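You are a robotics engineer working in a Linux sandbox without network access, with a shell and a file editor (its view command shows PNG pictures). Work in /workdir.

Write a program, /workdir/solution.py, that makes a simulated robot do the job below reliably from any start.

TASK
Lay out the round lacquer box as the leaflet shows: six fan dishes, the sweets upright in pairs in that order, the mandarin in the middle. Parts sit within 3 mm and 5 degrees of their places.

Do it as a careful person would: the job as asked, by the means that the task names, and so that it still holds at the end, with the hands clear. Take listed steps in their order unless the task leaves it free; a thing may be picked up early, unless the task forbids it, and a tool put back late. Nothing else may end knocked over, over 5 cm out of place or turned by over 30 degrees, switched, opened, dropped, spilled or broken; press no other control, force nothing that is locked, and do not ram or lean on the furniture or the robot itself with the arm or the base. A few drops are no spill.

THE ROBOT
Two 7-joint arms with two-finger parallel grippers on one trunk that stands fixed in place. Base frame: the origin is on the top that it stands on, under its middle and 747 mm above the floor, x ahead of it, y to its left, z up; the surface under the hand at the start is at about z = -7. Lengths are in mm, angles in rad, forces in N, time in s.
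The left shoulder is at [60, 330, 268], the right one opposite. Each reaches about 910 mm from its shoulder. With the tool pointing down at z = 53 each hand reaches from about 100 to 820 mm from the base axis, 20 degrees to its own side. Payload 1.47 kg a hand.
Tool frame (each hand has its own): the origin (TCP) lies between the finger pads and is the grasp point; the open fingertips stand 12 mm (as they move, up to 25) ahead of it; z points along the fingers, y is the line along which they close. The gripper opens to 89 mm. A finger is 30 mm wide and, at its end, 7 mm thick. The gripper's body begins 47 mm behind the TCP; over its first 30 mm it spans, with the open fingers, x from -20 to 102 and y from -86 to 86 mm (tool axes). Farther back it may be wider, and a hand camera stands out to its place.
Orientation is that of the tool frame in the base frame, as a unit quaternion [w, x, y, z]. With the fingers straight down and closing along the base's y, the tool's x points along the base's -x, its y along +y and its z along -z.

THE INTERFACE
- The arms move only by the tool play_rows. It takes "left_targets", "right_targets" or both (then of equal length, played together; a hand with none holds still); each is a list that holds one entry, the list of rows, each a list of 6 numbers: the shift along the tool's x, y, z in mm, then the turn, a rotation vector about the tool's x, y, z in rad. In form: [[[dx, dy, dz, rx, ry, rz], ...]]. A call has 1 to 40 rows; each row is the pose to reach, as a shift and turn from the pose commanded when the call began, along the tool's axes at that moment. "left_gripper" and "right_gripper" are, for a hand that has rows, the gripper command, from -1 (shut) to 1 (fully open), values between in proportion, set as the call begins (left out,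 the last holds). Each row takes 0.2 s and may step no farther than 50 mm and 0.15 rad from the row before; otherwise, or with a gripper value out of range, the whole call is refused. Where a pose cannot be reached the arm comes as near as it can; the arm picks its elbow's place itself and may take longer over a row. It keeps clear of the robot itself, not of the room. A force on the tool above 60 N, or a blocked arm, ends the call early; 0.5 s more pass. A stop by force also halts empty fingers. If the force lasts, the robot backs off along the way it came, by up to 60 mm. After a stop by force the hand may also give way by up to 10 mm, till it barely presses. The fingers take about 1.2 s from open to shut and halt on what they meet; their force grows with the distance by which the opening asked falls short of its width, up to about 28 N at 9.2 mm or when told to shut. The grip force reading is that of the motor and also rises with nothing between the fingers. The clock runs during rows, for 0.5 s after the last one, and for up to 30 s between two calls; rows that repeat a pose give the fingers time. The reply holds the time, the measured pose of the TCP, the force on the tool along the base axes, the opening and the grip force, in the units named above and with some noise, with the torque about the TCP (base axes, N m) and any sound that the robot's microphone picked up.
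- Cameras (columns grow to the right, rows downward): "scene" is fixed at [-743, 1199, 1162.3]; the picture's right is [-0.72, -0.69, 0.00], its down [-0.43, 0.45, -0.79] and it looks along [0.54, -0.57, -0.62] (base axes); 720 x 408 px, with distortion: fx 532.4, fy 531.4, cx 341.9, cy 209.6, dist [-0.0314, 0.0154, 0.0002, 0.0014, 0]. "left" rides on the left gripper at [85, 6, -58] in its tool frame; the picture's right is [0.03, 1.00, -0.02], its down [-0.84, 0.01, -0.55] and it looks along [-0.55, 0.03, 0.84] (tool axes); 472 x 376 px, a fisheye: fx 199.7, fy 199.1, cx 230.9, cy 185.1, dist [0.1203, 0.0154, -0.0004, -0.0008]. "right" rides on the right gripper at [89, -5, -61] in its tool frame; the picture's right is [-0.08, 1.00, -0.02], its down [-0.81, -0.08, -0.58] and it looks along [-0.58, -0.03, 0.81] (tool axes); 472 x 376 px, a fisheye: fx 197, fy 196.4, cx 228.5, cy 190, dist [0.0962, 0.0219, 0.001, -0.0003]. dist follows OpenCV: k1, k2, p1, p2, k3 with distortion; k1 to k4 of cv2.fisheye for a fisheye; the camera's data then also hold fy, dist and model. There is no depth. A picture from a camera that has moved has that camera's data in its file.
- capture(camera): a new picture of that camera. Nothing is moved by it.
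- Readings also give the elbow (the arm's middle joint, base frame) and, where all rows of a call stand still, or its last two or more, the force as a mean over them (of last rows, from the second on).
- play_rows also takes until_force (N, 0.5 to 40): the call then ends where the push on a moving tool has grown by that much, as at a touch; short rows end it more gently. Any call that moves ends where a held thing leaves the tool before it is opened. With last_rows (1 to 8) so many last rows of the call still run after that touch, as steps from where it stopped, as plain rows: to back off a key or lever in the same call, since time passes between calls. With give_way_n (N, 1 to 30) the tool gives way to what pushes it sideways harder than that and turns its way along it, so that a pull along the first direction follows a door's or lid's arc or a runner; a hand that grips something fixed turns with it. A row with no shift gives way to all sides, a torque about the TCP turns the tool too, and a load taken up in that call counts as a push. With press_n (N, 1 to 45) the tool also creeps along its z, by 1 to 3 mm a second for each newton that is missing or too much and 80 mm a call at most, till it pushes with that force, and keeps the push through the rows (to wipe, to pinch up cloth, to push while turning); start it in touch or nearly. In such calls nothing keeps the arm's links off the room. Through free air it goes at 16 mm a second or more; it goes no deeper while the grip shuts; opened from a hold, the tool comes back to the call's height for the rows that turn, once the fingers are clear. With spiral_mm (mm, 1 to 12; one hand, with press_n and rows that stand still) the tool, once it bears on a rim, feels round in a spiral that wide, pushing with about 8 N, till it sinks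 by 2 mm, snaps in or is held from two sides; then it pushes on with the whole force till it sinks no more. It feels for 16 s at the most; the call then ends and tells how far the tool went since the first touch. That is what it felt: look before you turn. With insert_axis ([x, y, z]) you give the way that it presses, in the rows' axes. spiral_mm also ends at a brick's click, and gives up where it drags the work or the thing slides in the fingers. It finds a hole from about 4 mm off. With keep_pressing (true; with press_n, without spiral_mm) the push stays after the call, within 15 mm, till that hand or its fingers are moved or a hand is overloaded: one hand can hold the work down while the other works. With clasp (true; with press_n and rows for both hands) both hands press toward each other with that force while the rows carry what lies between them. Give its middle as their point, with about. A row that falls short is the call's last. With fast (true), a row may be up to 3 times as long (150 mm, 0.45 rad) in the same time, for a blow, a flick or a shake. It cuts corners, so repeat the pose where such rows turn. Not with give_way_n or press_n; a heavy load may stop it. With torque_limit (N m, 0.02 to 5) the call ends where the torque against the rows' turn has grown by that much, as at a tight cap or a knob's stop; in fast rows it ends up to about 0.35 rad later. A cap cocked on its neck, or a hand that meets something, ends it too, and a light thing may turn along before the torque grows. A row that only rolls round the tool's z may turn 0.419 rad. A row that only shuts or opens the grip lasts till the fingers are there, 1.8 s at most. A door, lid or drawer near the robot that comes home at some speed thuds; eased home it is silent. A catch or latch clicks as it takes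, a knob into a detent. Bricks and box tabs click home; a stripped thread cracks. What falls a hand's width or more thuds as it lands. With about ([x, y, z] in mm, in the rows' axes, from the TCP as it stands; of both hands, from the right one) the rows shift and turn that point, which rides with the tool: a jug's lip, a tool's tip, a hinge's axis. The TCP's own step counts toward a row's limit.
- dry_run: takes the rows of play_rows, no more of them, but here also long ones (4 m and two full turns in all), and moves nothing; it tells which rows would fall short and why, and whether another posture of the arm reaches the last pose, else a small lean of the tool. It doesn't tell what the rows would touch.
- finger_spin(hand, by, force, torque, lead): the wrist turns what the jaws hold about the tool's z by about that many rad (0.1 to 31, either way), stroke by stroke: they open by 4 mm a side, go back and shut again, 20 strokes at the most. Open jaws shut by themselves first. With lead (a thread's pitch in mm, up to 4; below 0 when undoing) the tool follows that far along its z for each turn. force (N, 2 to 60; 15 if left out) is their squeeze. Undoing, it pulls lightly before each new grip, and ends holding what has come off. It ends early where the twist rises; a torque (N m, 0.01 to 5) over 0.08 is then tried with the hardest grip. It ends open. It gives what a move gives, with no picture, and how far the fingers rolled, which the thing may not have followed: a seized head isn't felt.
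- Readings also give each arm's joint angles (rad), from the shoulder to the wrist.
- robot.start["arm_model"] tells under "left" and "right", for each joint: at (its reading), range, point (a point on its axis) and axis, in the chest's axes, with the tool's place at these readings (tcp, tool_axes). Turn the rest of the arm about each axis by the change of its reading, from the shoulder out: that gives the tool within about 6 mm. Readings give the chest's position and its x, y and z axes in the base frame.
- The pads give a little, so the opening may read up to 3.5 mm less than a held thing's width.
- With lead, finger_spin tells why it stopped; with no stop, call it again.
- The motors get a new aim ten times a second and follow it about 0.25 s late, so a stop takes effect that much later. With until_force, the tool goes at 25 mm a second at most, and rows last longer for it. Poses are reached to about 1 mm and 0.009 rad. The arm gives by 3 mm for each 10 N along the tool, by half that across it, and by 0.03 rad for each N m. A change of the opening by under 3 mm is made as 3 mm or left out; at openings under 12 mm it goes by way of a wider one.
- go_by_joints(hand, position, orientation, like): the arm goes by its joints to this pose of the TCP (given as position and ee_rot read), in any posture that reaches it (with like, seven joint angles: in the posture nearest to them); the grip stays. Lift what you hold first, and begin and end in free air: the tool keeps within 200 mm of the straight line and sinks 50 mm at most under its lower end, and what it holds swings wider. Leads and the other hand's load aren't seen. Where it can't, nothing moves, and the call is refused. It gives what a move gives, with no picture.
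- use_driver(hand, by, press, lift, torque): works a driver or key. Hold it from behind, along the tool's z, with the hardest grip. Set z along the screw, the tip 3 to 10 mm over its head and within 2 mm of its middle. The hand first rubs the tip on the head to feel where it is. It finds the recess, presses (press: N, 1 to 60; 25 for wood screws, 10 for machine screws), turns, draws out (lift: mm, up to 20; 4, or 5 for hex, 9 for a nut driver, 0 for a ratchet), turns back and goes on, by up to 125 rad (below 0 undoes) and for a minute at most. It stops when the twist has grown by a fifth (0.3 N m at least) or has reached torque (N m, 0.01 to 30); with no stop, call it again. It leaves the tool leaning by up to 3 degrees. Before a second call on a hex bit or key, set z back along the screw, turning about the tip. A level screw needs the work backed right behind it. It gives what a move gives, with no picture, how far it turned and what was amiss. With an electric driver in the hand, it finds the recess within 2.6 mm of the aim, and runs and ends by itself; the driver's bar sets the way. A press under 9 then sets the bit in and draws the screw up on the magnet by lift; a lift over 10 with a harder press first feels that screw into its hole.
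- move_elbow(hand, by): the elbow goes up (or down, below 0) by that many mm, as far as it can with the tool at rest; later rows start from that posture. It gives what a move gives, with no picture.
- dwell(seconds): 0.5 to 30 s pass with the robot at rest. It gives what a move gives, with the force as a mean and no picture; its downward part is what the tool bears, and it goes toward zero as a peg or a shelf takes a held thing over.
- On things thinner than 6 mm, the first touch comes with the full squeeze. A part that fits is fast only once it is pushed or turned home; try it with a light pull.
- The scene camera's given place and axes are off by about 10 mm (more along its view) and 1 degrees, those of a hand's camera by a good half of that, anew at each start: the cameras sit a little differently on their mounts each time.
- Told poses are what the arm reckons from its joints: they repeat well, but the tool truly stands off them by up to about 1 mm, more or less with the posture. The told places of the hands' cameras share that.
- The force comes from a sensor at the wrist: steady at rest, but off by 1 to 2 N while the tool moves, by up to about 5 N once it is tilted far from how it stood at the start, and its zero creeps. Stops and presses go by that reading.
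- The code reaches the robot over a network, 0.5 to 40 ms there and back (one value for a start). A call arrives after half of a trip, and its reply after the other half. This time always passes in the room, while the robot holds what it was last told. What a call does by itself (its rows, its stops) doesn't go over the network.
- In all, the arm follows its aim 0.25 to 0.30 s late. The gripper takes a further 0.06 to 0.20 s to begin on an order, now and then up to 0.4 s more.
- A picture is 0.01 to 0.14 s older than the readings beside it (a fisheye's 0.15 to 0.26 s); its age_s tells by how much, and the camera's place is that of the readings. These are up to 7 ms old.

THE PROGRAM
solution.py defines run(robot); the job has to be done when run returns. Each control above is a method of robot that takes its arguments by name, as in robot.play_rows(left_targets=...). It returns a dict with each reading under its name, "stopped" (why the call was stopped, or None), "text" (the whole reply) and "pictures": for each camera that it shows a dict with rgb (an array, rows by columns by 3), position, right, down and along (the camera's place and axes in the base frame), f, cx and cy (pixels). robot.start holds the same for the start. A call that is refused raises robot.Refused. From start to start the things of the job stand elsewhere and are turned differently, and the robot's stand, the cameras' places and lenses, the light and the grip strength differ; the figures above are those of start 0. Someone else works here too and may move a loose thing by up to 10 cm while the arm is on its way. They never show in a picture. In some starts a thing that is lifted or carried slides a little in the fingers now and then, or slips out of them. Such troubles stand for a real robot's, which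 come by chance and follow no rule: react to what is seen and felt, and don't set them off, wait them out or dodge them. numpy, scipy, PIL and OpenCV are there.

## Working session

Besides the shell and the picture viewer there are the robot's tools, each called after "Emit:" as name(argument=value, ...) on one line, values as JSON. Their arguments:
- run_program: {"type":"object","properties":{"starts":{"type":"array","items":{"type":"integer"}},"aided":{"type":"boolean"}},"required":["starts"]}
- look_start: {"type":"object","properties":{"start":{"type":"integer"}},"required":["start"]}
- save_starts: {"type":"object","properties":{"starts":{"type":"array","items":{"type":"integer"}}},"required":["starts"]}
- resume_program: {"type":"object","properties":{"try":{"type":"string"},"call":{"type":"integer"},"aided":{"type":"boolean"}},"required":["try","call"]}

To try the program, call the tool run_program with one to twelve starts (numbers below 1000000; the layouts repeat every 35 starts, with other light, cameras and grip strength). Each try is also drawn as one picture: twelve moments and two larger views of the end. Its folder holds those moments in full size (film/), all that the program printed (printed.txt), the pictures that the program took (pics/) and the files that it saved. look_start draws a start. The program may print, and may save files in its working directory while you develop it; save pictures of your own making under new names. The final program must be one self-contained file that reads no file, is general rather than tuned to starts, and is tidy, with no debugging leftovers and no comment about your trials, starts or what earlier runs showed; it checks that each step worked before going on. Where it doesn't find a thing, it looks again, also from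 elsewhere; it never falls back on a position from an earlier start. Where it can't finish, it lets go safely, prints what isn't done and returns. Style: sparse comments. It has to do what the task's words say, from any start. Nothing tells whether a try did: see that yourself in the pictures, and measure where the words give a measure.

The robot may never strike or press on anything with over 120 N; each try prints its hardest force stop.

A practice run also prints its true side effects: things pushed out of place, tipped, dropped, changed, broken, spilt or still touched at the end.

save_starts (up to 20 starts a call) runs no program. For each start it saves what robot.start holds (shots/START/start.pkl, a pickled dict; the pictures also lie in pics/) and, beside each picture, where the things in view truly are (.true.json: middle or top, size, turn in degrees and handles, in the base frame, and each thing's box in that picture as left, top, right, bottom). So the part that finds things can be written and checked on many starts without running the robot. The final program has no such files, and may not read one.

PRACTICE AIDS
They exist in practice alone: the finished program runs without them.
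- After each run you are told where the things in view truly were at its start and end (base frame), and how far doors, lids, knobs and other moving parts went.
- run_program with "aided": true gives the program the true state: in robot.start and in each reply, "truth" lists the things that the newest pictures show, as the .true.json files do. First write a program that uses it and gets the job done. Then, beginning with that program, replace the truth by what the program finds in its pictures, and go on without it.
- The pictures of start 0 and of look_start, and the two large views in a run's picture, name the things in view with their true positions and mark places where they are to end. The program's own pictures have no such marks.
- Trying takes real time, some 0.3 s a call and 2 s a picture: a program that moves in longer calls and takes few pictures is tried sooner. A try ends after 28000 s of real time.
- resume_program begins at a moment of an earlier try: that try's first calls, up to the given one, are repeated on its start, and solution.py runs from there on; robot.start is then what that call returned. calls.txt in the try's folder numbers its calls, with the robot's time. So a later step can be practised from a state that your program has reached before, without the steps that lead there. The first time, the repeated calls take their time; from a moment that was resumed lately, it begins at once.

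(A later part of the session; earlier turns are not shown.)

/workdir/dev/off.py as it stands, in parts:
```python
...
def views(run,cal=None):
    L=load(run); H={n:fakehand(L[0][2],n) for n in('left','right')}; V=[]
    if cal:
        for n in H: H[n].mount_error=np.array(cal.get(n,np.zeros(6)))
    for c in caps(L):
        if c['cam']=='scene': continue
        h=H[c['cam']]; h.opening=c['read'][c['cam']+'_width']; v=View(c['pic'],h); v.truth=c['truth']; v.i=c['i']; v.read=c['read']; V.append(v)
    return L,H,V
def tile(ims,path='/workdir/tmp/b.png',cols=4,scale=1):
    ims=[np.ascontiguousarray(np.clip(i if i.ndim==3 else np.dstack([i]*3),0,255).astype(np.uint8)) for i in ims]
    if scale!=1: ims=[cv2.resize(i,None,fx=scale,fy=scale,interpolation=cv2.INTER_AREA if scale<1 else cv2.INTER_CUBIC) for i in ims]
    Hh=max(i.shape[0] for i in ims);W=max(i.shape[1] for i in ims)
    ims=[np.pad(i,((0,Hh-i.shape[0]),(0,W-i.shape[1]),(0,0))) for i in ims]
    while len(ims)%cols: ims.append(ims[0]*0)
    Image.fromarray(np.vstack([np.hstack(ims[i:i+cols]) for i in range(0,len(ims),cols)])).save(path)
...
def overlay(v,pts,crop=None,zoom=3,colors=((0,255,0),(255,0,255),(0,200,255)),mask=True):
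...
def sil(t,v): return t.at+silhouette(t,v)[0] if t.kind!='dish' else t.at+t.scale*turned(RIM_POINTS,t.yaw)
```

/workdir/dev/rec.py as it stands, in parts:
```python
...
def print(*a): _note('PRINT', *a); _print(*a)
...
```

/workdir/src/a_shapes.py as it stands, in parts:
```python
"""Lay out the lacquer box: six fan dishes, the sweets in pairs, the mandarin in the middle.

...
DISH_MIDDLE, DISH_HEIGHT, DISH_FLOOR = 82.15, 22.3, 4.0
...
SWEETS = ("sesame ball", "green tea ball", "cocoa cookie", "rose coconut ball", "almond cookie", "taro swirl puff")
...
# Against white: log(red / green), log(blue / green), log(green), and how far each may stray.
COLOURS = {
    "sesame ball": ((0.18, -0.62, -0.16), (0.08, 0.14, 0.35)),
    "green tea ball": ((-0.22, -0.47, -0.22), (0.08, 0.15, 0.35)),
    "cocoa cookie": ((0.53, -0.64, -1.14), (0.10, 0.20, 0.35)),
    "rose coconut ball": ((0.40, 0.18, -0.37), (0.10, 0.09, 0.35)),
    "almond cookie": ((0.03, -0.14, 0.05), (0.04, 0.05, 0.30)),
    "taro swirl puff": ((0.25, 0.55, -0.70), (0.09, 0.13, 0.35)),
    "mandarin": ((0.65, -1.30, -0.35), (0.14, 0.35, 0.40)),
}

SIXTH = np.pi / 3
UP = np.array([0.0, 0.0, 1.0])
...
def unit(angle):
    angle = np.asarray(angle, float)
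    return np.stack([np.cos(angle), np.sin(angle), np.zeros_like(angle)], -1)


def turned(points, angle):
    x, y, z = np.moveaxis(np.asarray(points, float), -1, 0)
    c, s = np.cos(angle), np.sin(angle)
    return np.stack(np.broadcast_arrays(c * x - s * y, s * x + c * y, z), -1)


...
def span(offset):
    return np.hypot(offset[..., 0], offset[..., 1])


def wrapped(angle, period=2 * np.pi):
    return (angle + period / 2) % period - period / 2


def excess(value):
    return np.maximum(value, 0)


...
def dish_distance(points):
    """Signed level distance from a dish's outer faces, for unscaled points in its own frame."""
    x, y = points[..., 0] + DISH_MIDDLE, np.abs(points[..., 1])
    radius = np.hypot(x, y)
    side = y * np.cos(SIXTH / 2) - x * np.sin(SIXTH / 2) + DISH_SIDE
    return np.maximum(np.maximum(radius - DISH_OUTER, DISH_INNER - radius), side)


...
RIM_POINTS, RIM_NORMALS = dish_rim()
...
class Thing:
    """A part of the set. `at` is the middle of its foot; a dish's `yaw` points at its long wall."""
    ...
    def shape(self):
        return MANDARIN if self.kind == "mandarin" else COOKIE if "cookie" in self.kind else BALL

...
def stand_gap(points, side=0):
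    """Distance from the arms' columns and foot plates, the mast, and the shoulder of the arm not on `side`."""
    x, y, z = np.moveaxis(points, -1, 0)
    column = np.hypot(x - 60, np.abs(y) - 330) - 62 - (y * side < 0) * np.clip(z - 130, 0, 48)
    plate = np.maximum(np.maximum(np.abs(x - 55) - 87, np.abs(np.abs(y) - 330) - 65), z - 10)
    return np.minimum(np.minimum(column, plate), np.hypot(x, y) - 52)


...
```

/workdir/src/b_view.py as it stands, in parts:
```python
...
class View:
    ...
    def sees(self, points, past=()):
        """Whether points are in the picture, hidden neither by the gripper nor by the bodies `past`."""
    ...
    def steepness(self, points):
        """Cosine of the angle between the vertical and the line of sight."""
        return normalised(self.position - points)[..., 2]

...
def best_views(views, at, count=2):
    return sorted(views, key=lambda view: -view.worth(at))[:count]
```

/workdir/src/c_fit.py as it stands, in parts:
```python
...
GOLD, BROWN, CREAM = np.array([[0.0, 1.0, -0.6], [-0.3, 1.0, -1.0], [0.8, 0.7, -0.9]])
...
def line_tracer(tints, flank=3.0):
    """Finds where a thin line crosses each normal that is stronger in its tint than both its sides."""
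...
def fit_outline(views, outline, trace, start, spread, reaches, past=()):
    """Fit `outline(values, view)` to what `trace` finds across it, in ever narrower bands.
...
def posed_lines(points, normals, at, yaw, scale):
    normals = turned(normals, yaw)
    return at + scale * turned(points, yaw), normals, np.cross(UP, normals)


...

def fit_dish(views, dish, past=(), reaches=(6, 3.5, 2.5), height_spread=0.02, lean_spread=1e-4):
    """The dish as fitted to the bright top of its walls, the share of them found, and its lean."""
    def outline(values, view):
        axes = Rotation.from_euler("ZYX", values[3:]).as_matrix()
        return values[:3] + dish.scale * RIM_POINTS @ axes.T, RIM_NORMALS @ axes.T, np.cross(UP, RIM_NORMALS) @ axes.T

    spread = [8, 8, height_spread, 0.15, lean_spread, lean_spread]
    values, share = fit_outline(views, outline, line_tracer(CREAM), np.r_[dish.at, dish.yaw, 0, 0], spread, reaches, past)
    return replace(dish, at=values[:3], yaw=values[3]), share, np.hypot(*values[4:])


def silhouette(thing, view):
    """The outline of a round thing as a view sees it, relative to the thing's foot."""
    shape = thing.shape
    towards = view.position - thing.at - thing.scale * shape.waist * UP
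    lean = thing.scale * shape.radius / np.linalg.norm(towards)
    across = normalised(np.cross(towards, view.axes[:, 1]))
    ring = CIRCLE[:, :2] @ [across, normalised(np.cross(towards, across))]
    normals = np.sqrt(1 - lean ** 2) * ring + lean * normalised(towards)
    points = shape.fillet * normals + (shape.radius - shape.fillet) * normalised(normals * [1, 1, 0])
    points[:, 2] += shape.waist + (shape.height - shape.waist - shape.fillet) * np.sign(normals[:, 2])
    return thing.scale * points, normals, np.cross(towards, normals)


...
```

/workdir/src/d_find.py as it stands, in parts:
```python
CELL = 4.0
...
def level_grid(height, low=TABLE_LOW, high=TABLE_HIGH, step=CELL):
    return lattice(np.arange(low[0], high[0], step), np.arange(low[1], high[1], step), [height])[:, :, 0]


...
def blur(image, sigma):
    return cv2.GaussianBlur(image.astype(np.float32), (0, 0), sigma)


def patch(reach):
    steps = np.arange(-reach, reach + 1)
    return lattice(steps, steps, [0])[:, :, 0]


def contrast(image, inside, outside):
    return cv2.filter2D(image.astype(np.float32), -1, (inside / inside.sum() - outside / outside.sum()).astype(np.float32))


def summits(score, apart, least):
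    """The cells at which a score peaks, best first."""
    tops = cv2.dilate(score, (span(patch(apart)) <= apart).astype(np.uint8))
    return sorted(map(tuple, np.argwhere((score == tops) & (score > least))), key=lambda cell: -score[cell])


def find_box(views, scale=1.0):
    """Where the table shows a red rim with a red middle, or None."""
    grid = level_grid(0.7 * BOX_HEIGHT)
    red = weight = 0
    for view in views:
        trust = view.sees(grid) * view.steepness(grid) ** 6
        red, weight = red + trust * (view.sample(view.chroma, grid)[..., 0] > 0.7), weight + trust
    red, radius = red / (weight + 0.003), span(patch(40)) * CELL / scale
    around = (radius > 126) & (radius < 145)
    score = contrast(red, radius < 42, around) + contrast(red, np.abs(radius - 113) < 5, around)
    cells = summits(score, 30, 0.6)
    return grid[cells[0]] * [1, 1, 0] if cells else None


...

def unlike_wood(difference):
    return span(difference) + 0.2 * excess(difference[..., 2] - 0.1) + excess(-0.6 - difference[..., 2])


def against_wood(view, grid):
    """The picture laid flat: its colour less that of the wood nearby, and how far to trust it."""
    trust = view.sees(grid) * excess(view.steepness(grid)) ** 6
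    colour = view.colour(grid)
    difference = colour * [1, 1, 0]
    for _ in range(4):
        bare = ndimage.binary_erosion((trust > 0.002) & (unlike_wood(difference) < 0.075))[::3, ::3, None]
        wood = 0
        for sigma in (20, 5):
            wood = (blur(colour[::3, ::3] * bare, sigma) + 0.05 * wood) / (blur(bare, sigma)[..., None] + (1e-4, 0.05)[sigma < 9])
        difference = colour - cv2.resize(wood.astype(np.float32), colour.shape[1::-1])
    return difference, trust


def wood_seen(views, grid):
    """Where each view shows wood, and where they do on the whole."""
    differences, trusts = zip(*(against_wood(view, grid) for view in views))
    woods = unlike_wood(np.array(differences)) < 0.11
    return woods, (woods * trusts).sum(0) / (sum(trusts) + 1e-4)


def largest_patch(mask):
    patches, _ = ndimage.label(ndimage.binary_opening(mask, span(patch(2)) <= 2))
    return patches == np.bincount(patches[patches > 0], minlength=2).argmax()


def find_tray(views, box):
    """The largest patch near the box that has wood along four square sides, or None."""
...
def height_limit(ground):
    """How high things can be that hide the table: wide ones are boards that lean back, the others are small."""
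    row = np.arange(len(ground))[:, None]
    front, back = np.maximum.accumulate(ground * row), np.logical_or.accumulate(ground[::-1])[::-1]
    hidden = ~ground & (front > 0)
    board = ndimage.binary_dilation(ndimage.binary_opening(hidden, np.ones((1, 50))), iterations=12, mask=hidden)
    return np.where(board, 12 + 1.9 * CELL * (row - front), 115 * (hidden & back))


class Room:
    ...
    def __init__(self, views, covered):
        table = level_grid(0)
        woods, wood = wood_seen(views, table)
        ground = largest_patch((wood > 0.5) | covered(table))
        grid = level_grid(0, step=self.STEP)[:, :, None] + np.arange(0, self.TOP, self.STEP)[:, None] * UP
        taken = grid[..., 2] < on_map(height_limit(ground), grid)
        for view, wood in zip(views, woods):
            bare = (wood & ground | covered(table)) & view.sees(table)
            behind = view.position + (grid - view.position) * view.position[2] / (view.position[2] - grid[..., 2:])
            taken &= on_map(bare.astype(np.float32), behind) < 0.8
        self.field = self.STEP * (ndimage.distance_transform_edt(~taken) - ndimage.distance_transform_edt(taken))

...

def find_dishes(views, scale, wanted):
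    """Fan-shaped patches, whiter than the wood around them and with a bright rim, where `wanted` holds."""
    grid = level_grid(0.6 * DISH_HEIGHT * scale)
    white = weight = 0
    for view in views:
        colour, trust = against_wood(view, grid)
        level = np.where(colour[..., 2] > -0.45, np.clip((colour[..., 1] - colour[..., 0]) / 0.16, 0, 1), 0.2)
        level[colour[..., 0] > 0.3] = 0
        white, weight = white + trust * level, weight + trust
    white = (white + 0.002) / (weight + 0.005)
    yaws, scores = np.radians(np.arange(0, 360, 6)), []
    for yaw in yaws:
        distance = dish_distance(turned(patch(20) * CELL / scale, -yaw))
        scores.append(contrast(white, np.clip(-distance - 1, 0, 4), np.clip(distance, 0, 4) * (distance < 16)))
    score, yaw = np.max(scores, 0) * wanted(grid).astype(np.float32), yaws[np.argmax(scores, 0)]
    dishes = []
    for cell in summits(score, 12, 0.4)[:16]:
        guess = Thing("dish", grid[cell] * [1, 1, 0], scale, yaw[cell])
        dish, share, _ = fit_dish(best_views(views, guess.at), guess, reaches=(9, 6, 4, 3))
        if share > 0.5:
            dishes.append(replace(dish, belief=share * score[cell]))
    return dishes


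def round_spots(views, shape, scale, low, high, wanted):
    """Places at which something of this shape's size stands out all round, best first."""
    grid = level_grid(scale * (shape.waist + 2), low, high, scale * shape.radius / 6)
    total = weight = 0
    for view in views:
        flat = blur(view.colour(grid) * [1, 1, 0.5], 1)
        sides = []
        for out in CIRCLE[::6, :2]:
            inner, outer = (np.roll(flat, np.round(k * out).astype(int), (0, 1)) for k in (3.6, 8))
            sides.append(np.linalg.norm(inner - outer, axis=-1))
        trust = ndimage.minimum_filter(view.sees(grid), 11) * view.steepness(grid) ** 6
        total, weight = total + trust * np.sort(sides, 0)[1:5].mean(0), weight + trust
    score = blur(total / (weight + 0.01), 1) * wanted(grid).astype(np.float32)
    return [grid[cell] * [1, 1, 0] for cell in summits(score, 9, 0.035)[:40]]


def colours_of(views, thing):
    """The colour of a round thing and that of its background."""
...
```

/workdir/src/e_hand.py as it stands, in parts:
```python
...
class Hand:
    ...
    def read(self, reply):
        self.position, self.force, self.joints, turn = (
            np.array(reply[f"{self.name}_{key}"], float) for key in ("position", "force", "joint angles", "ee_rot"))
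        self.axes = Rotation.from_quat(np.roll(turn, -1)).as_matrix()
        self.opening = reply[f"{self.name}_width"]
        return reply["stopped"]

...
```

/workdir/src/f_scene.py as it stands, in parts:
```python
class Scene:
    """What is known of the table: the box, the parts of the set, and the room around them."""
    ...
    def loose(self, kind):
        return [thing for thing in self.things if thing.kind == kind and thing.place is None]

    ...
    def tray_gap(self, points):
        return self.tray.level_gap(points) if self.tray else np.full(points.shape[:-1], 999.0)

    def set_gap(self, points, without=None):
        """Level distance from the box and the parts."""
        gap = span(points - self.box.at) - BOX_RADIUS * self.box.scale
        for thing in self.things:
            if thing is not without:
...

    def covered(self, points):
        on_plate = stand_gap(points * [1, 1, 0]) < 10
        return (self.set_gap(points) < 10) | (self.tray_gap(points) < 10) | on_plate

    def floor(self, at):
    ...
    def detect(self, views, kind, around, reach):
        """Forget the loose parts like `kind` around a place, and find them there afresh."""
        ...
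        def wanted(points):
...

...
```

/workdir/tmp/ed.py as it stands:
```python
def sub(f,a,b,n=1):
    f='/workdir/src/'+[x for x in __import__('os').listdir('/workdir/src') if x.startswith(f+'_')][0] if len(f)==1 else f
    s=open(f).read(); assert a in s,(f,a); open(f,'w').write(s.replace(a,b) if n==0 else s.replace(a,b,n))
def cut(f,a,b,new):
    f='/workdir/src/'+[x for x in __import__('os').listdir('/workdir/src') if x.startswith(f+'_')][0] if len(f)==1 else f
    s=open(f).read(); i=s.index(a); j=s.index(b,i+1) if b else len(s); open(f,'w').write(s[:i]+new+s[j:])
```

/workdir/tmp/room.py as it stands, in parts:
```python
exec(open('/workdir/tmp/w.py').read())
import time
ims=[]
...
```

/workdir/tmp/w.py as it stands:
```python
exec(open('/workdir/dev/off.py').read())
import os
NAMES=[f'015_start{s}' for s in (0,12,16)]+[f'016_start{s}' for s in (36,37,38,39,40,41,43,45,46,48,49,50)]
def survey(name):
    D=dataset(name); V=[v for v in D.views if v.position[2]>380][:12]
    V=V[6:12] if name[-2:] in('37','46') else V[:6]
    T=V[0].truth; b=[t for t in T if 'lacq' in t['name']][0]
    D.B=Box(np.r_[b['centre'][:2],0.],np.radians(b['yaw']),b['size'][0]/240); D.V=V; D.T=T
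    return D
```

View /workdir/tmp/b.png

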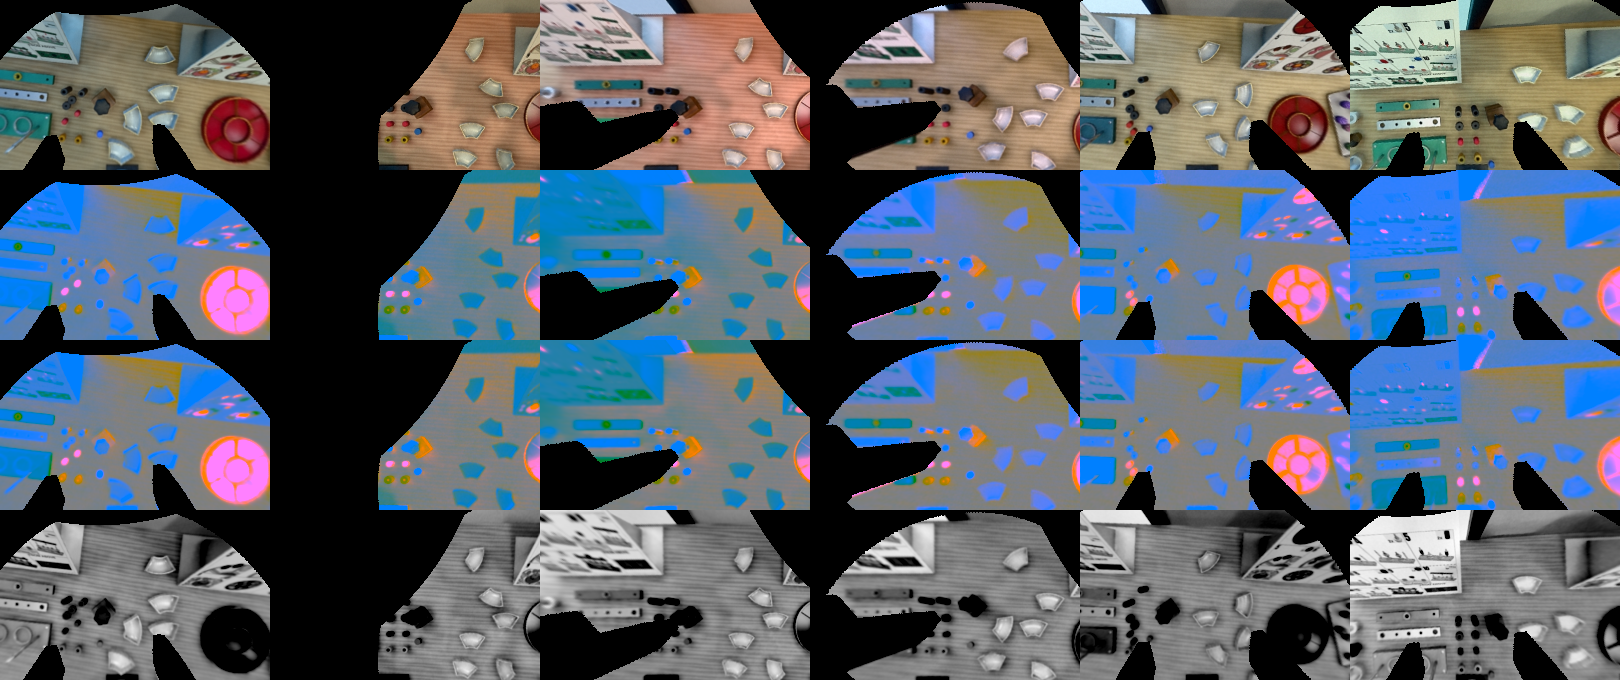

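```bash
cd /workdir && python - <<'E'
exec(open('/workdir/tmp/ed.py').read())
cut('d','def unlike_wood','def wood_seen','''def unlike_wood(difference):
    """Wood in the shade is darker and more yellow, which counts for little."""
    paler, pinker, lighter = np.moveaxis(turned(difference, -2.05), -1, 0)
    return np.hypot(np.maximum(paler, -paler / 3), pinker) + 0.2 * excess(lighter - 0.1) + excess(-0.6 - lighter)


def against_wood(view, grid):
    """The picture laid flat: its colour less that of the wood nearby, and how far to trust it."""
    trust = view.sees(grid) * excess(view.steepness(grid)) ** 6
    colour = view.colour(grid)
    difference = colour * [1, 1, 0]
    for _ in range(4):
        bare = ndimage.binary_erosion((trust > 0.002) & (unlike_wood(difference) < 0.08))[::3, ::3, None]
        wood = blur(colour[::3, ::3] * bare, 5) / (blur(bare, 5)[..., None] + [0.02, 0.02, 1e-4])
        difference = colour - cv2.resize(wood.astype(np.float32), colour.shape[1::-1])
    return difference, trust


''')
sub('d','''    return np.where(board, 12 + 1.9 * CELL * (row - front), 115 * (hidden & back))''','''    radius = CELL * ndimage.maximum_filter(ndimage.distance_transform_edt(hidden & back), 13)
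    return np.where(board, 12 + 1.9 * CELL * (row - front), np.clip(4.5 * radius - 10, 0, 115) * hidden)''')
sub('d','(woods * trusts).sum(0) / (sum(trusts) + 1e-4)','((woods * trusts).sum(0) + 6e-5) / (sum(trusts) + 1e-4)')
E
python tmp/room.py | sed 's/array//g;s/[][() ]\+/ /g'
```

```text
t0 216.95, -93.05 , 131., 106. 12 341.53, -419.62 , 139.5, 112.5 16 355.53, -246.01 , 131.5, 104. 36 273.69, -370.42 , 136. , 99.5 37 314.1 , -350.82 , 141., 97. 38 307.51, -549.01 , 134.5, 113. 39 230.12, -105.56 , 145., 106. 40 240.32, -573.96 , 138.5, 104.5 41 322.54, -296.35 , 129.5, 111. 43 336.86, -430.72 , 133. , 98.5 45 217. , -151.5 , 138. , 100.5 46 274.84, -617.59 , 142. , 100.5 48 279.7 , -606.45 , 128.5, 102.5 49 330.69, -277.67 , 134.5, 105.5 50 268.61, -660.93 , 141.5, 109. 0.8654253482818604
```

View /workdir/tmp/b.png

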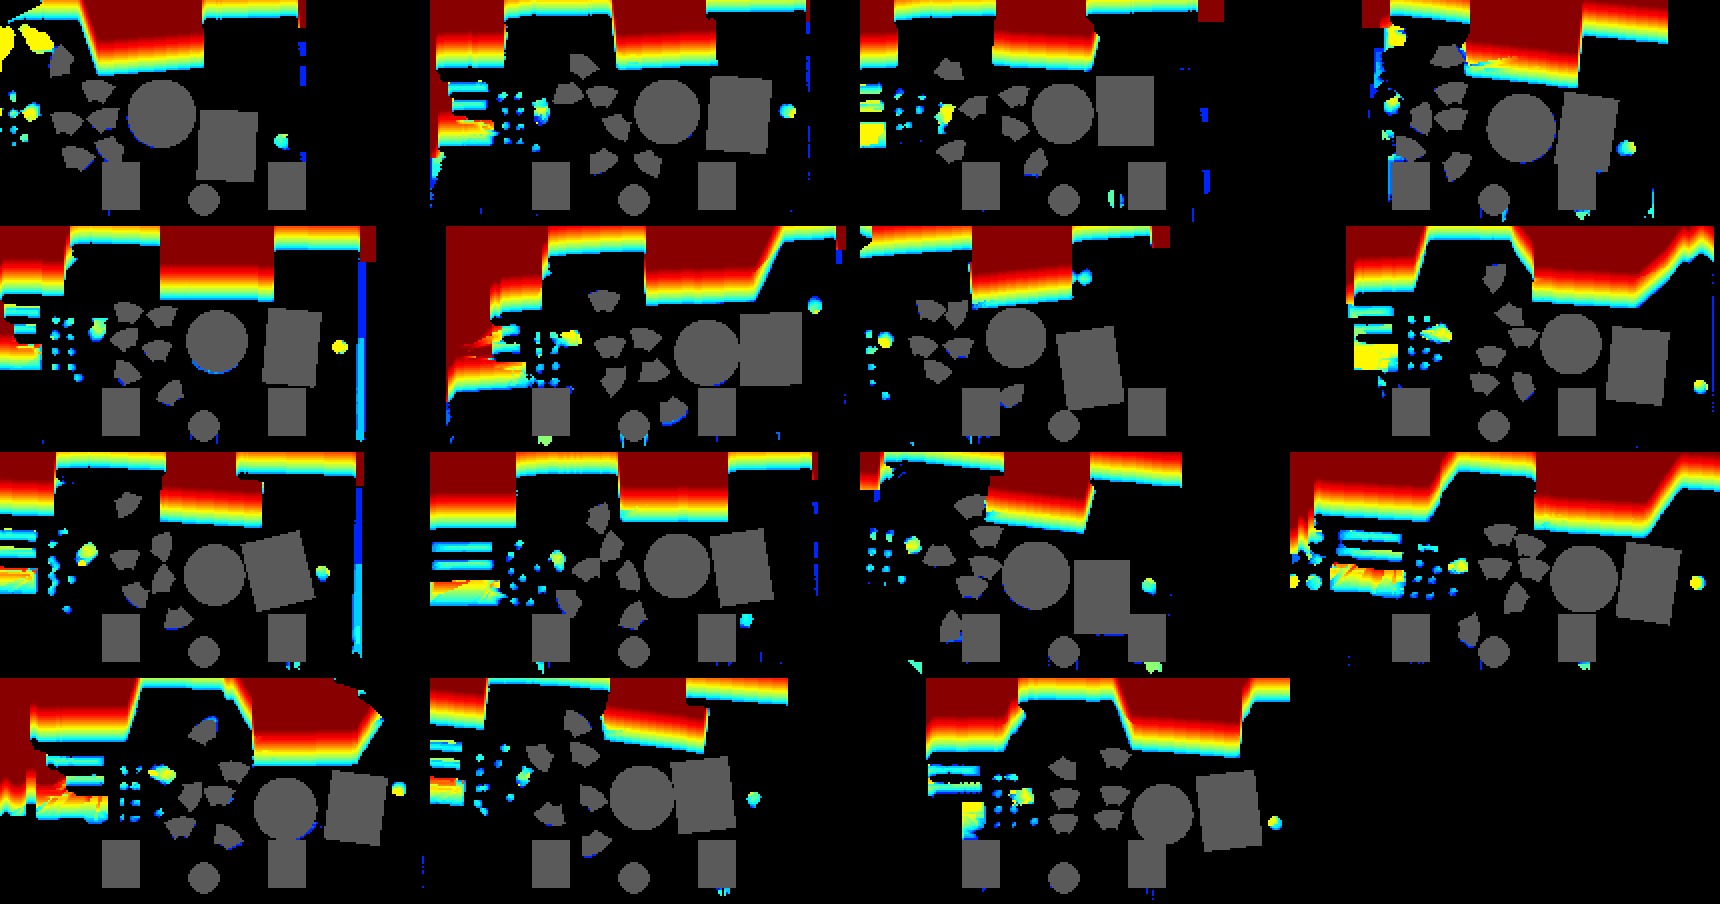

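```bash
cd /workdir && python - <<'E'
exec(open('/workdir/tmp/ed.py').read())
cut('d','def against_wood','def wood_seen','''def against_wood(view, grid):
    """The picture laid flat: its colour less that of the wood nearby, and how far to trust it."""
    trust = view.sees(grid) * excess(view.steepness(grid)) ** 6
    colour = view.colour(grid)
    coarse = blur(colour, 1)[::2, ::2]
    wood = coarse * [0, 0, 1]
    for _ in range(10):
        bare = ndimage.binary_erosion((trust[::2, ::2] > 0.002) & (unlike_wood(coarse - wood) < 0.065))[..., None]
        wood = blur(coarse * bare, 10) / (blur(bare, 10)[..., None] + [0.002, 0.002, 1e-5])
        wood = (blur(coarse * bare, 3) + 0.03 * wood) / (blur(bare, 3)[..., None] + 0.03)
    return colour - cv2.resize(wood, colour.shape[1::-1]), trust


''')
E
python tmp/room.py | sed 's/array//g;s/[][() ]\+/ /g'
```

```text
t0 217.44, -93.4 , 130.5, 105.5 12 341.04, -419.58 , 139. , 112.5 16 355.53, -246.01 , 131.5, 104. 36 273.23, -370.47 , 135.5, 100. 37 314.1 , -350.82 , 141., 97. 38 307.51, -549.01 , 134.5, 113. 39 230.12, -105.56 , 145., 106. 40 240.27, -574.46 , 138.5, 105. 41 322.54, -296.35 , 129.5, 111. 43 336.34, -430.93 , 133.5, 98. 45 217. , -151.5 , 138. , 100.5 46 274.84, -617.59 , 142. , 100.5 48 279.21, -606.44 , 128.5, 103. 49 330.69, -277.67 , 134.5, 105.5 50 268.59, -660.46 , 141.5, 109. 1.0901505947113037
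```

View /workdir/tmp/b.png

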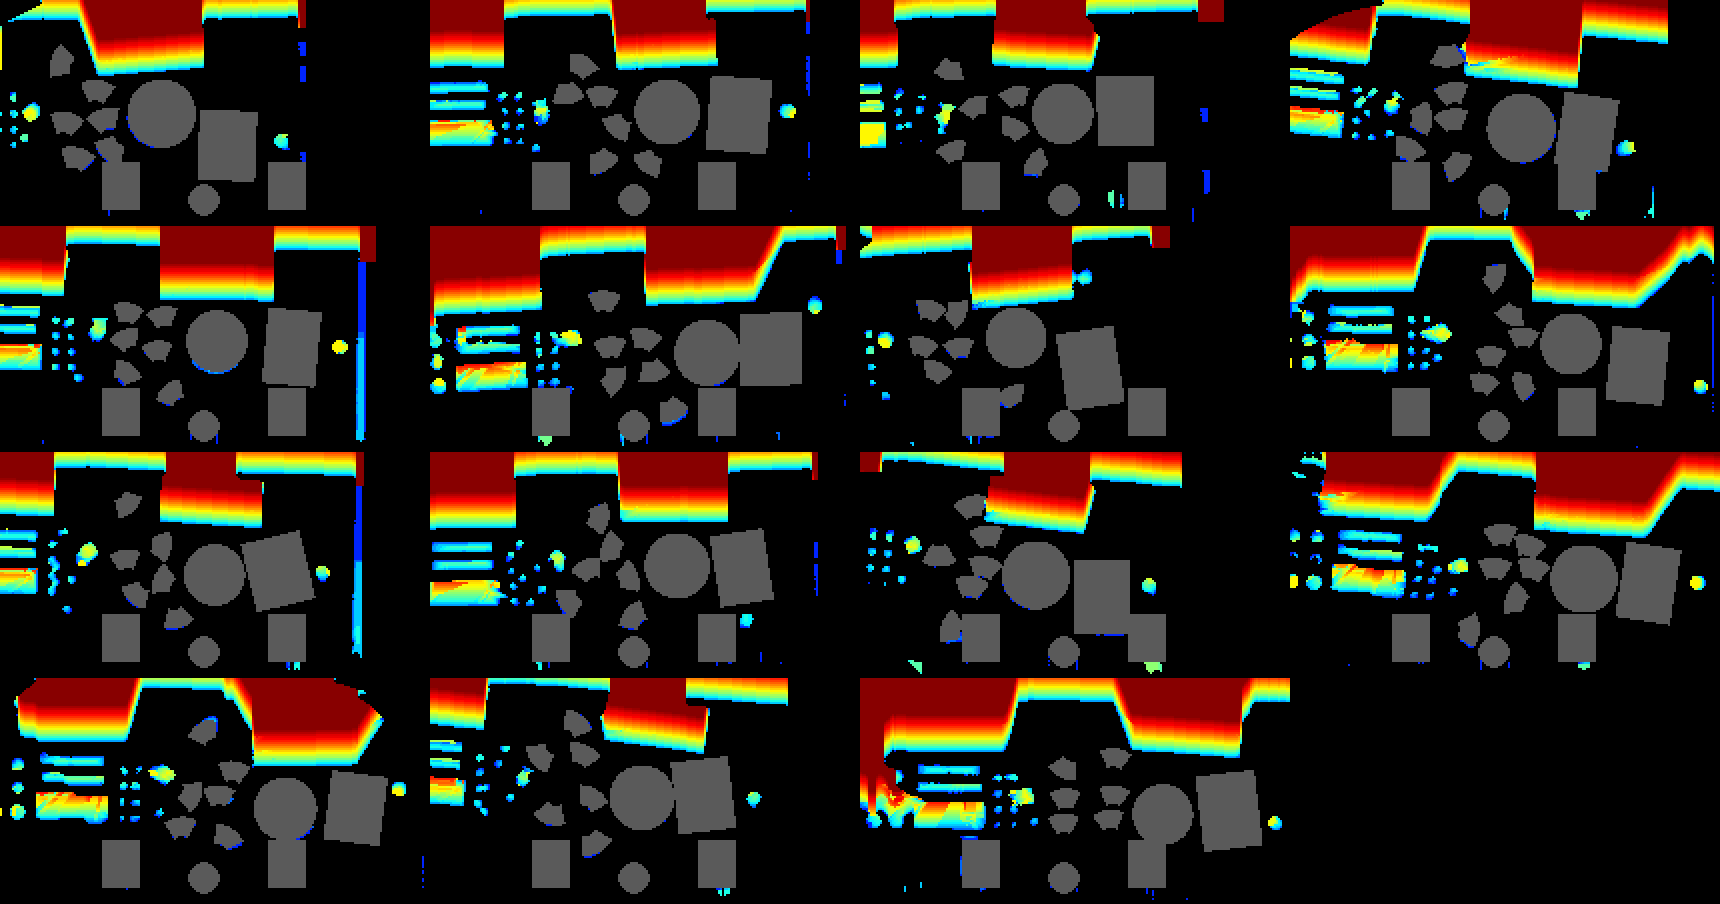

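```bash
cd /workdir && cat > tmp/a.py <<'E'
exec(open('/workdir/tmp/w.py').read())
src=open('/workdir/src/d_find.py').read()
src=src[src.index('def find_dishes'):src.index('def round_spots')]
src=src.replace("        if share > 0.5:\n            dishes.append(replace(dish, belief=share * score[cell]))","        dishes.append((guess,dish,share,score[cell]))").replace('12, 0.4)','12, 0.3)')
exec(src)
for n in NAMES:
    D=survey(n); S=Scene(); S.box=D.B
    if n[-2:] in('37','46'):
        D.V=D.views[:6]; S.box.at=find_box(D.V)
    T=[]
    for t in D.T:
        if 'dish' in t['name']:
            y=np.radians(t['yaw']+90); T.append(Thing('dish',np.r_[t['centre'][:2],0]+2.85*unit(y),S.box.scale,y))
    tr=[];fa=[];er=[]
    for g,d,sh,sc in find_dishes(D.V,S.box.scale,lambda p:span(p-S.box.at)<750):
        t=min(T,key=lambda t:span(t.at-g.at))
        if span(t.at-g.at)<25: tr.append(f'{sc*100:.0f}/{sh*100:.0f}'); er.append([span(t.at-g.at),abs(np.degrees(wrapped(t.yaw-g.yaw))),span(t.at-d.at),abs(np.degrees(wrapped(t.yaw-d.yaw)))])
        else: fa.append(f'{sc*100:.0f}/{sh*100:.0f}')
    print(n[-2:],*tr,'|',*fa[:4],np.max(er,0).round(1))
E
python tmp/a.py
```

```text
t0 86/91 83/89 82/88 79/75 71/68 64/73 | 64/18 55/17 54/20 52/0 [4.4 5.  2.2 0.9]
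12 90/99 88/96 83/96 82/95 81/75 78/51 | 60/1 52/10 51/16 51/22 [4.6 5.  2.3 2.4]
16 83/46 80/64 76/57 73/43 71/90 64/5 | 60/12 57/8 56/37 53/30 [19.4 59.  22.  56.6]
36 82/98 77/98 77/98 74/70 73/93 60/40 | 56/13 54/22 53/36 53/8 [17.1 61.  14.7 58.5]
37 83/65 83/98 82/94 77/67 75/78 66/77 | 63/31 61/27 57/20 55/6 [4.2 6.  2.8 1.8]
38 85/99 82/98 76/98 76/99 74/100 65/34 | 59/16 55/3 54/27 53/27 [16.4 52.  12.5 50.6]
39 85/89 85/87 80/86 78/86 78/86 63/33 | 57/16 56/20 54/22 53/20 [ 6.5 51.  10.3 58.6]
40 91/99 88/99 87/96 80/92 76/89 75/88 | 63/21 60/35 53/35 52/42 [3.8 3.  2.1 1.2]
41 87/99 87/77 85/83 81/97 76/63 75/80 | 59/22 58/16 57/32 57/15 [5.2 4.  1.  2.2]
43 86/99 84/99 82/94 77/84 76/86 68/68 | 59/31 57/1 57/18 55/27 [3.8 5.  2.2 1. ]
45 81/60 80/63 79/84 78/95 65/32 59/5 | 59/28 58/8 57/0 56/0 [ 22.2 131.   20.3 130.7]
46 89/93 88/100 86/92 84/94 81/69 72/43 | 58/1 54/19 52/23 52/15 [5.9 7.  2.5 1.3]
48 79/60 77/43 73/39 69/56 67/43 62/27 | 61/5 58/16 58/3 52/4 [ 13.6 153.   17.  161.4]
49 88/95 83/77 82/87 75/73 69/75 68/85 | 57/12 53/15 52/11 51/30 [4.4 6.  2.4 0.6]
50 88/99 87/93 84/69 84/99 77/84 76/84 | 57/19 53/33 52/0 51/27 [5.7 7.  2.1 1. ]
```

```bash
cd /workdir && python - <<'E'
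exec(open('/workdir/tmp/ed.py').read())
sub('d','''def contrast(image, inside, outside):
    return cv2.filter2D(image.astype(np.float32), -1, (inside / inside.sum() - outside / outside.sum()).astype(np.float32))
''','''def mean_over(image, weights):
    return cv2.filter2D(image.astype(np.float32), -1, (weights / weights.sum()).astype(np.float32))
''')
sub('d','''    around = (radius > 126) & (radius < 145)
    score = contrast(red, radius < 42, around) + contrast(red, np.abs(radius - 113) < 5, around)
''','''    score = mean_over(red, radius < 42) + mean_over(red, abs(radius - 113) < 5) - 2 * mean_over(red, abs(radius - 135) < 9)
''')
cut('d','def find_dishes','def round_spots','''def find_dishes(views, scale, covered, wanted):
    """Fan-shaped white patches with wood or known things all round them, where `wanted` holds; best first."""
    grid = level_grid(0.6 * DISH_HEIGHT * scale)
    colours, trusts = map(np.array, zip(*(against_wood(view, grid) for view in views)))
    whites = np.clip((colours[..., 1] - colours[..., 0]) / 0.16, 0, 1) * (colours[..., 0] < 0.1)
    maps = np.array([np.where(colours[..., 2] > -0.45, whites, 0.2), np.clip(unlike_wood(colours) / 0.1 - 0.3, 0, 1)])
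    white, other = ((maps * trusts ** 1.5).sum(1) + 1e-4) / ((trusts ** 1.5).sum(0) + 3e-4) * ~covered(grid)
    yaws, scores = np.radians(np.arange(0, 360, 6)), []
    for yaw in yaws:
        distance = dish_distance(turned(patch(24) * CELL / scale, -yaw))
        scores.append(mean_over(white, np.clip(-distance - 1, 0, 4)) - mean_over(other, np.clip(distance, 0, 4) * excess(26 - distance)))
    scores, dishes = np.dstack(scores), []
    for cell in summits(scores.max(2) * wanted(grid), 12, 0.4)[:8]:
        near = tuple(slice(max(index - 5, 0), index + 6) for index in cell)
        by_yaw, fits = scores[near].max((0, 1)), []
        for k in np.flatnonzero((by_yaw == ndimage.maximum_filter(by_yaw, 7, mode="wrap")) & (by_yaw > by_yaw.max() - 0.1)):
            guess = Thing("dish", grid[near].reshape(-1, 3)[scores[near][..., k].argmax()] * [1, 1, 0], scale, yaws[k])
            dish, share = fit_dish(best_views(views, guess.at), guess, reaches=(9, 6, 4, 3))
            fits.append(replace(dish if share > 0.3 else guess, belief=by_yaw[k] + 0.3 * share))
        dishes.append(max(fits, key=lambda dish: dish.belief))
    return sorted(dishes, key=lambda dish: -dish.belief)


''')
cut('c','def fit_dish','def silhouette','''def fit_dish(views, dish, past=(), reaches=(6, 3.5, 2.5), height_spread=0.02):
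    """The dish as fitted to the bright top of its walls."""
    def outline(values, view):
        return posed_lines(RIM_POINTS, RIM_NORMALS, values[:3], values[3], dish.scale)

    start, spread = np.r_[dish.at, dish.yaw], [8, 8, height_spread, 0.15]
    values, share = fit_outline(views, outline, line_tracer(CREAM), start, spread, reaches, past)
    return replace(dish, at=values[:3], yaw=values[3]), share


''')
sub('f','''    def covered(self, points):
        on_plate = stand_gap(points * [1, 1, 0]) < 10
        return (self.set_gap(points) < 10) | (self.tray_gap(points) < 10) | on_plate
''','''    def covered(self, points, margin=0.0):
        return np.min([self.set_gap(points), self.tray_gap(points), stand_gap(points * [1, 1, 0])], 0) < margin
''')
sub('d','''        woods, wood = wood_seen(views, table)
        ground = largest_patch((wood > 0.5) | covered(table))''','''        (woods, wood), covered = wood_seen(views, table), covered(table, 12)
        ground = largest_patch((wood > 0.5) | covered)''')
sub('d','(wood & ground | covered(table))','(wood & ground | covered)')
E
cat > tmp/dish.py <<'E'
exec(open('/workdir/tmp/w.py').read())
for n in NAMES:
    D=survey(n); S=Scene(); S.box=D.B
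    if n[-2:] in('37','46'):
        D.V=D.views[:6]; S.box.at=find_box(D.V)
    S.tray=find_tray(D.V,S.box)
    T=[]
    for t in D.T:
        if 'dish' in t['name']:
            y=np.radians(t['yaw']+90); T.append(Thing('dish',np.r_[t['centre'][:2],0]+2.85*unit(y),S.box.scale,y))
    tr=[];fa=[];er=[]
    for d in find_dishes(D.V,S.box.scale,S.covered,lambda p:span(p-S.box.at)<750):
        t=min(T,key=lambda t:span(t.at-d.at))
        if span(t.at-d.at)<25: tr.append(f'{d.belief*100:.0f}'); er.append([span(t.at-d.at),abs(np.degrees(wrapped(t.yaw-d.yaw)))])
        else: fa.append(f'{d.belief*100:.0f}{d.at[:2].round()}')
    print(n[-2:],*tr,'|',*fa[:4],np.max(er,0).round(1))
E
python tmp/dish.py
```

```text
t0 119 112 112 103 99 94 | 69[252. 892.] 59[-100.  680.] [2.2 0.9]
12 125 124 119 116 110 101 | 58[ 572. -312.] 55[260. 588.] [2.3 2.4]
16 109 108 107 103 96 78 | 73[372. 764.] 56[244. 736.] [10.9 17. ]
36 118 117 110 102 102 89 | 65[292. 636.] 51[-100.  120.] [1.8 0.8]
37 118 118 110 104 103 97 | 68[-100. -384.] 65[-100. -476.] [2.8 1.8]
38 123 121 114 114 113 95 | 59[ 537. -464.] 52[-100. -128.] [1.6 1.3]
39 113 109 106 105 105 80 | 62[533.  -9.] 56[192. 892.] [1.9 1.2]
40 121 120 119 111 106 106 | 79[391. 450.] 71[460. 444.] [2.1 1.2]
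41 123 117 117 115 107 103 | 77[398. 716.] 64[ 526. -208.] [1.  2.1]
43 124 120 117 110 109 97 | 61[ 552. -356.] 55[244. 564.] [2.2 1. ]
45 110 108 107 101 87 68 | 63[328. 860.] 59[511. -60.] [4.3 1.5]
46 126 124 117 117 108 92 | 49[-100.  108.] 48[-100. -108.] [2.5 1.3]
48 102 96 96 91 85 83 | 54[ 380. -900.] 49[292. 404.] [15.8  4.5]
49 118 114 114 105 102 100 | 61[323. 701.] 58[ 536. -264.] [2.4 0.6]
50 124 122 118 110 109 109 | 65[-100. -676.] 64[-100. -432.] [2.1 1. ]
```

```bash
cd /workdir && cat > tmp/sw.py <<'E'
exec(open('/workdir/tmp/w.py').read())
import collections,time
C=collections.defaultdict(list); ims=[]
for n in NAMES[3:]:
    D=survey(n); E=[e for e in D.detect if e.kind in SWEETS]
    if not E: continue
    e=E[0]; S=Scene(); S.box=e.box; S.tray=find_tray(D.views[:6],S.box); t0=time.time()
    S.detect(e.v,SWEETS[0],S.tray.at,170); t1=time.time(); S.detect(D.views[:6],'mandarin',S.box.at,700)
    er=[]
    for t in S.things:
        V=best_views(e.v if t.kind in SWEETS else D.views[:6],t.at); own,behind=colours_of(V,t)
        ref=behind if span(behind[:2]-S.white)<0.1 else np.r_[S.white,behind[2]+0.15]
        tt=[x for x in D.T if x['name']==t.kind and span(np.array(x['centre'])-t.at)<20]
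        err=span(np.array(tt[0]['centre'])-t.at) if tt else np.nan
        C[t.kind].append(np.r_[own-ref,t.belief,err]); er.append(err)
    print(n[-2:],S.white,len(S.things),np.isfinite(er).sum(),round(np.nanmax(er),1),f'{t1-t0:.1f} {time.time()-t1:.1f}s',S.loose('mandarin')[0].at[:2].round())
for k,v in C.items(): v=np.array(v); print(k[:6],np.nanmean(v,0),np.nanstd(v,0),v[:,3].min().round(2))
E
python tmp/sw.py 2>&1 | grep -v -i 'warn\|nanvar\|np.nan'
```

```text
37 [-0.22  0.14] 13 8 2.1 0.7 0.8s [ 314. -554.]
38 [-0.14  0.28] 13 9 2.3 0.6 0.8s [ 472. -726.]
39 [-0.2   0.17] 13 9 2.8 0.7 0.9s [585. -83.]
40 [-0.24  0.08] 13 9 1.6 0.8 0.9s [ 161. -823.]
41 [-0.09  0.22] 13 9 2.0 1.0 0.9s [ 324. -473.]
43 [-0.16  0.2 ] 13 9 1.2 0.8 0.9s [ 134. -454.]
45 [-0.11  0.27] 13 9 2.9 0.8 0.9s [ 270. -339.]
46 [-0.12  0.19] 13 9 1.0 0.8 0.8s [ 277. -813.]
49 [-0.22  0.16] 13 9 1.8 0.9 0.8s [ 322. -478.]
cocoa  [ 0.55 -0.68 -1.28  0.96  0.96] [0.06 0.26 0.2  0.1  0.57] 0.6
sesame [ 0.2  -0.74 -0.28  1.    0.88] [0.05 0.14 0.14 0.   0.55] 0.98
taro s [ 0.28  0.56 -0.71  0.99   nan] [0.04 0.05 0.13 0.02  nan] 0.92
green  [-0.25 -0.61 -0.28  0.98  0.93] [0.04 0.13 0.13 0.03 0.53] 0.92
rose c [ 0.41  0.16 -0.39  0.98  0.9 ] [0.06 0.07 0.13 0.04 0.53] 0.85
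almond [ 0.06 -0.15 -0.06  0.93  1.19] [0.02 0.05 0.11 0.13 0.78] 0.58
mandar [ 0.47 -1.23 -0.13  1.     nan] [0.07 0.35 0.13 0.    nan] 1.0
```

```bash
cd /workdir && python - <<'E'
exec(open('/workdir/tmp/ed.py').read())
cut('a','COLOURS = {','SIXTH =','''COLOURS = {
    "sesame ball": ((0.20, -0.72, -0.25), (0.08, 0.22, 0.35)),
    "green tea ball": ((-0.25, -0.58, -0.27), (0.08, 0.22, 0.35)),
    "cocoa cookie": ((0.55, -0.68, -1.25), (0.11, 0.35, 0.40)),
    "rose coconut ball": ((0.41, 0.16, -0.39), (0.10, 0.11, 0.35)),
    "almond cookie": ((0.05, -0.15, -0.03), (0.04, 0.06, 0.30)),
    "taro swirl puff": ((0.27, 0.56, -0.71), (0.09, 0.13, 0.35)),
    "mandarin": ((0.50, -1.25, -0.15), (0.13, 0.45, 0.40)),
}

''')
E
cat > tmp/a.py <<'E'
exec(open('/workdir/tmp/w.py').read())
ims=[]
for n in ('016_start37','016_start39','016_start45'):
    D=survey(n); e=[e for e in D.detect if e.kind in SWEETS][0]; S=Scene(); S.box=e.box; S.tray=find_tray(D.views[:6],S.box)
    S.detect(e.v,SWEETS[0],S.tray.at,170)
    T=[Thing(t['name'],np.r_[t['centre'][:2],4.5*S.box.scale],S.box.scale) for t in D.T if t['name'] in SWEETS]
    for v in e.v: ims.append(overlay(v,[np.concatenate([sil(t,v)[::3] for t in X]) for X in (S.things,T)],crop=(540,480),zoom=2))
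tile(ims[::2]+ims[1::2],cols=3)
E
python tmp/a.py
```

```text
(no output)
```

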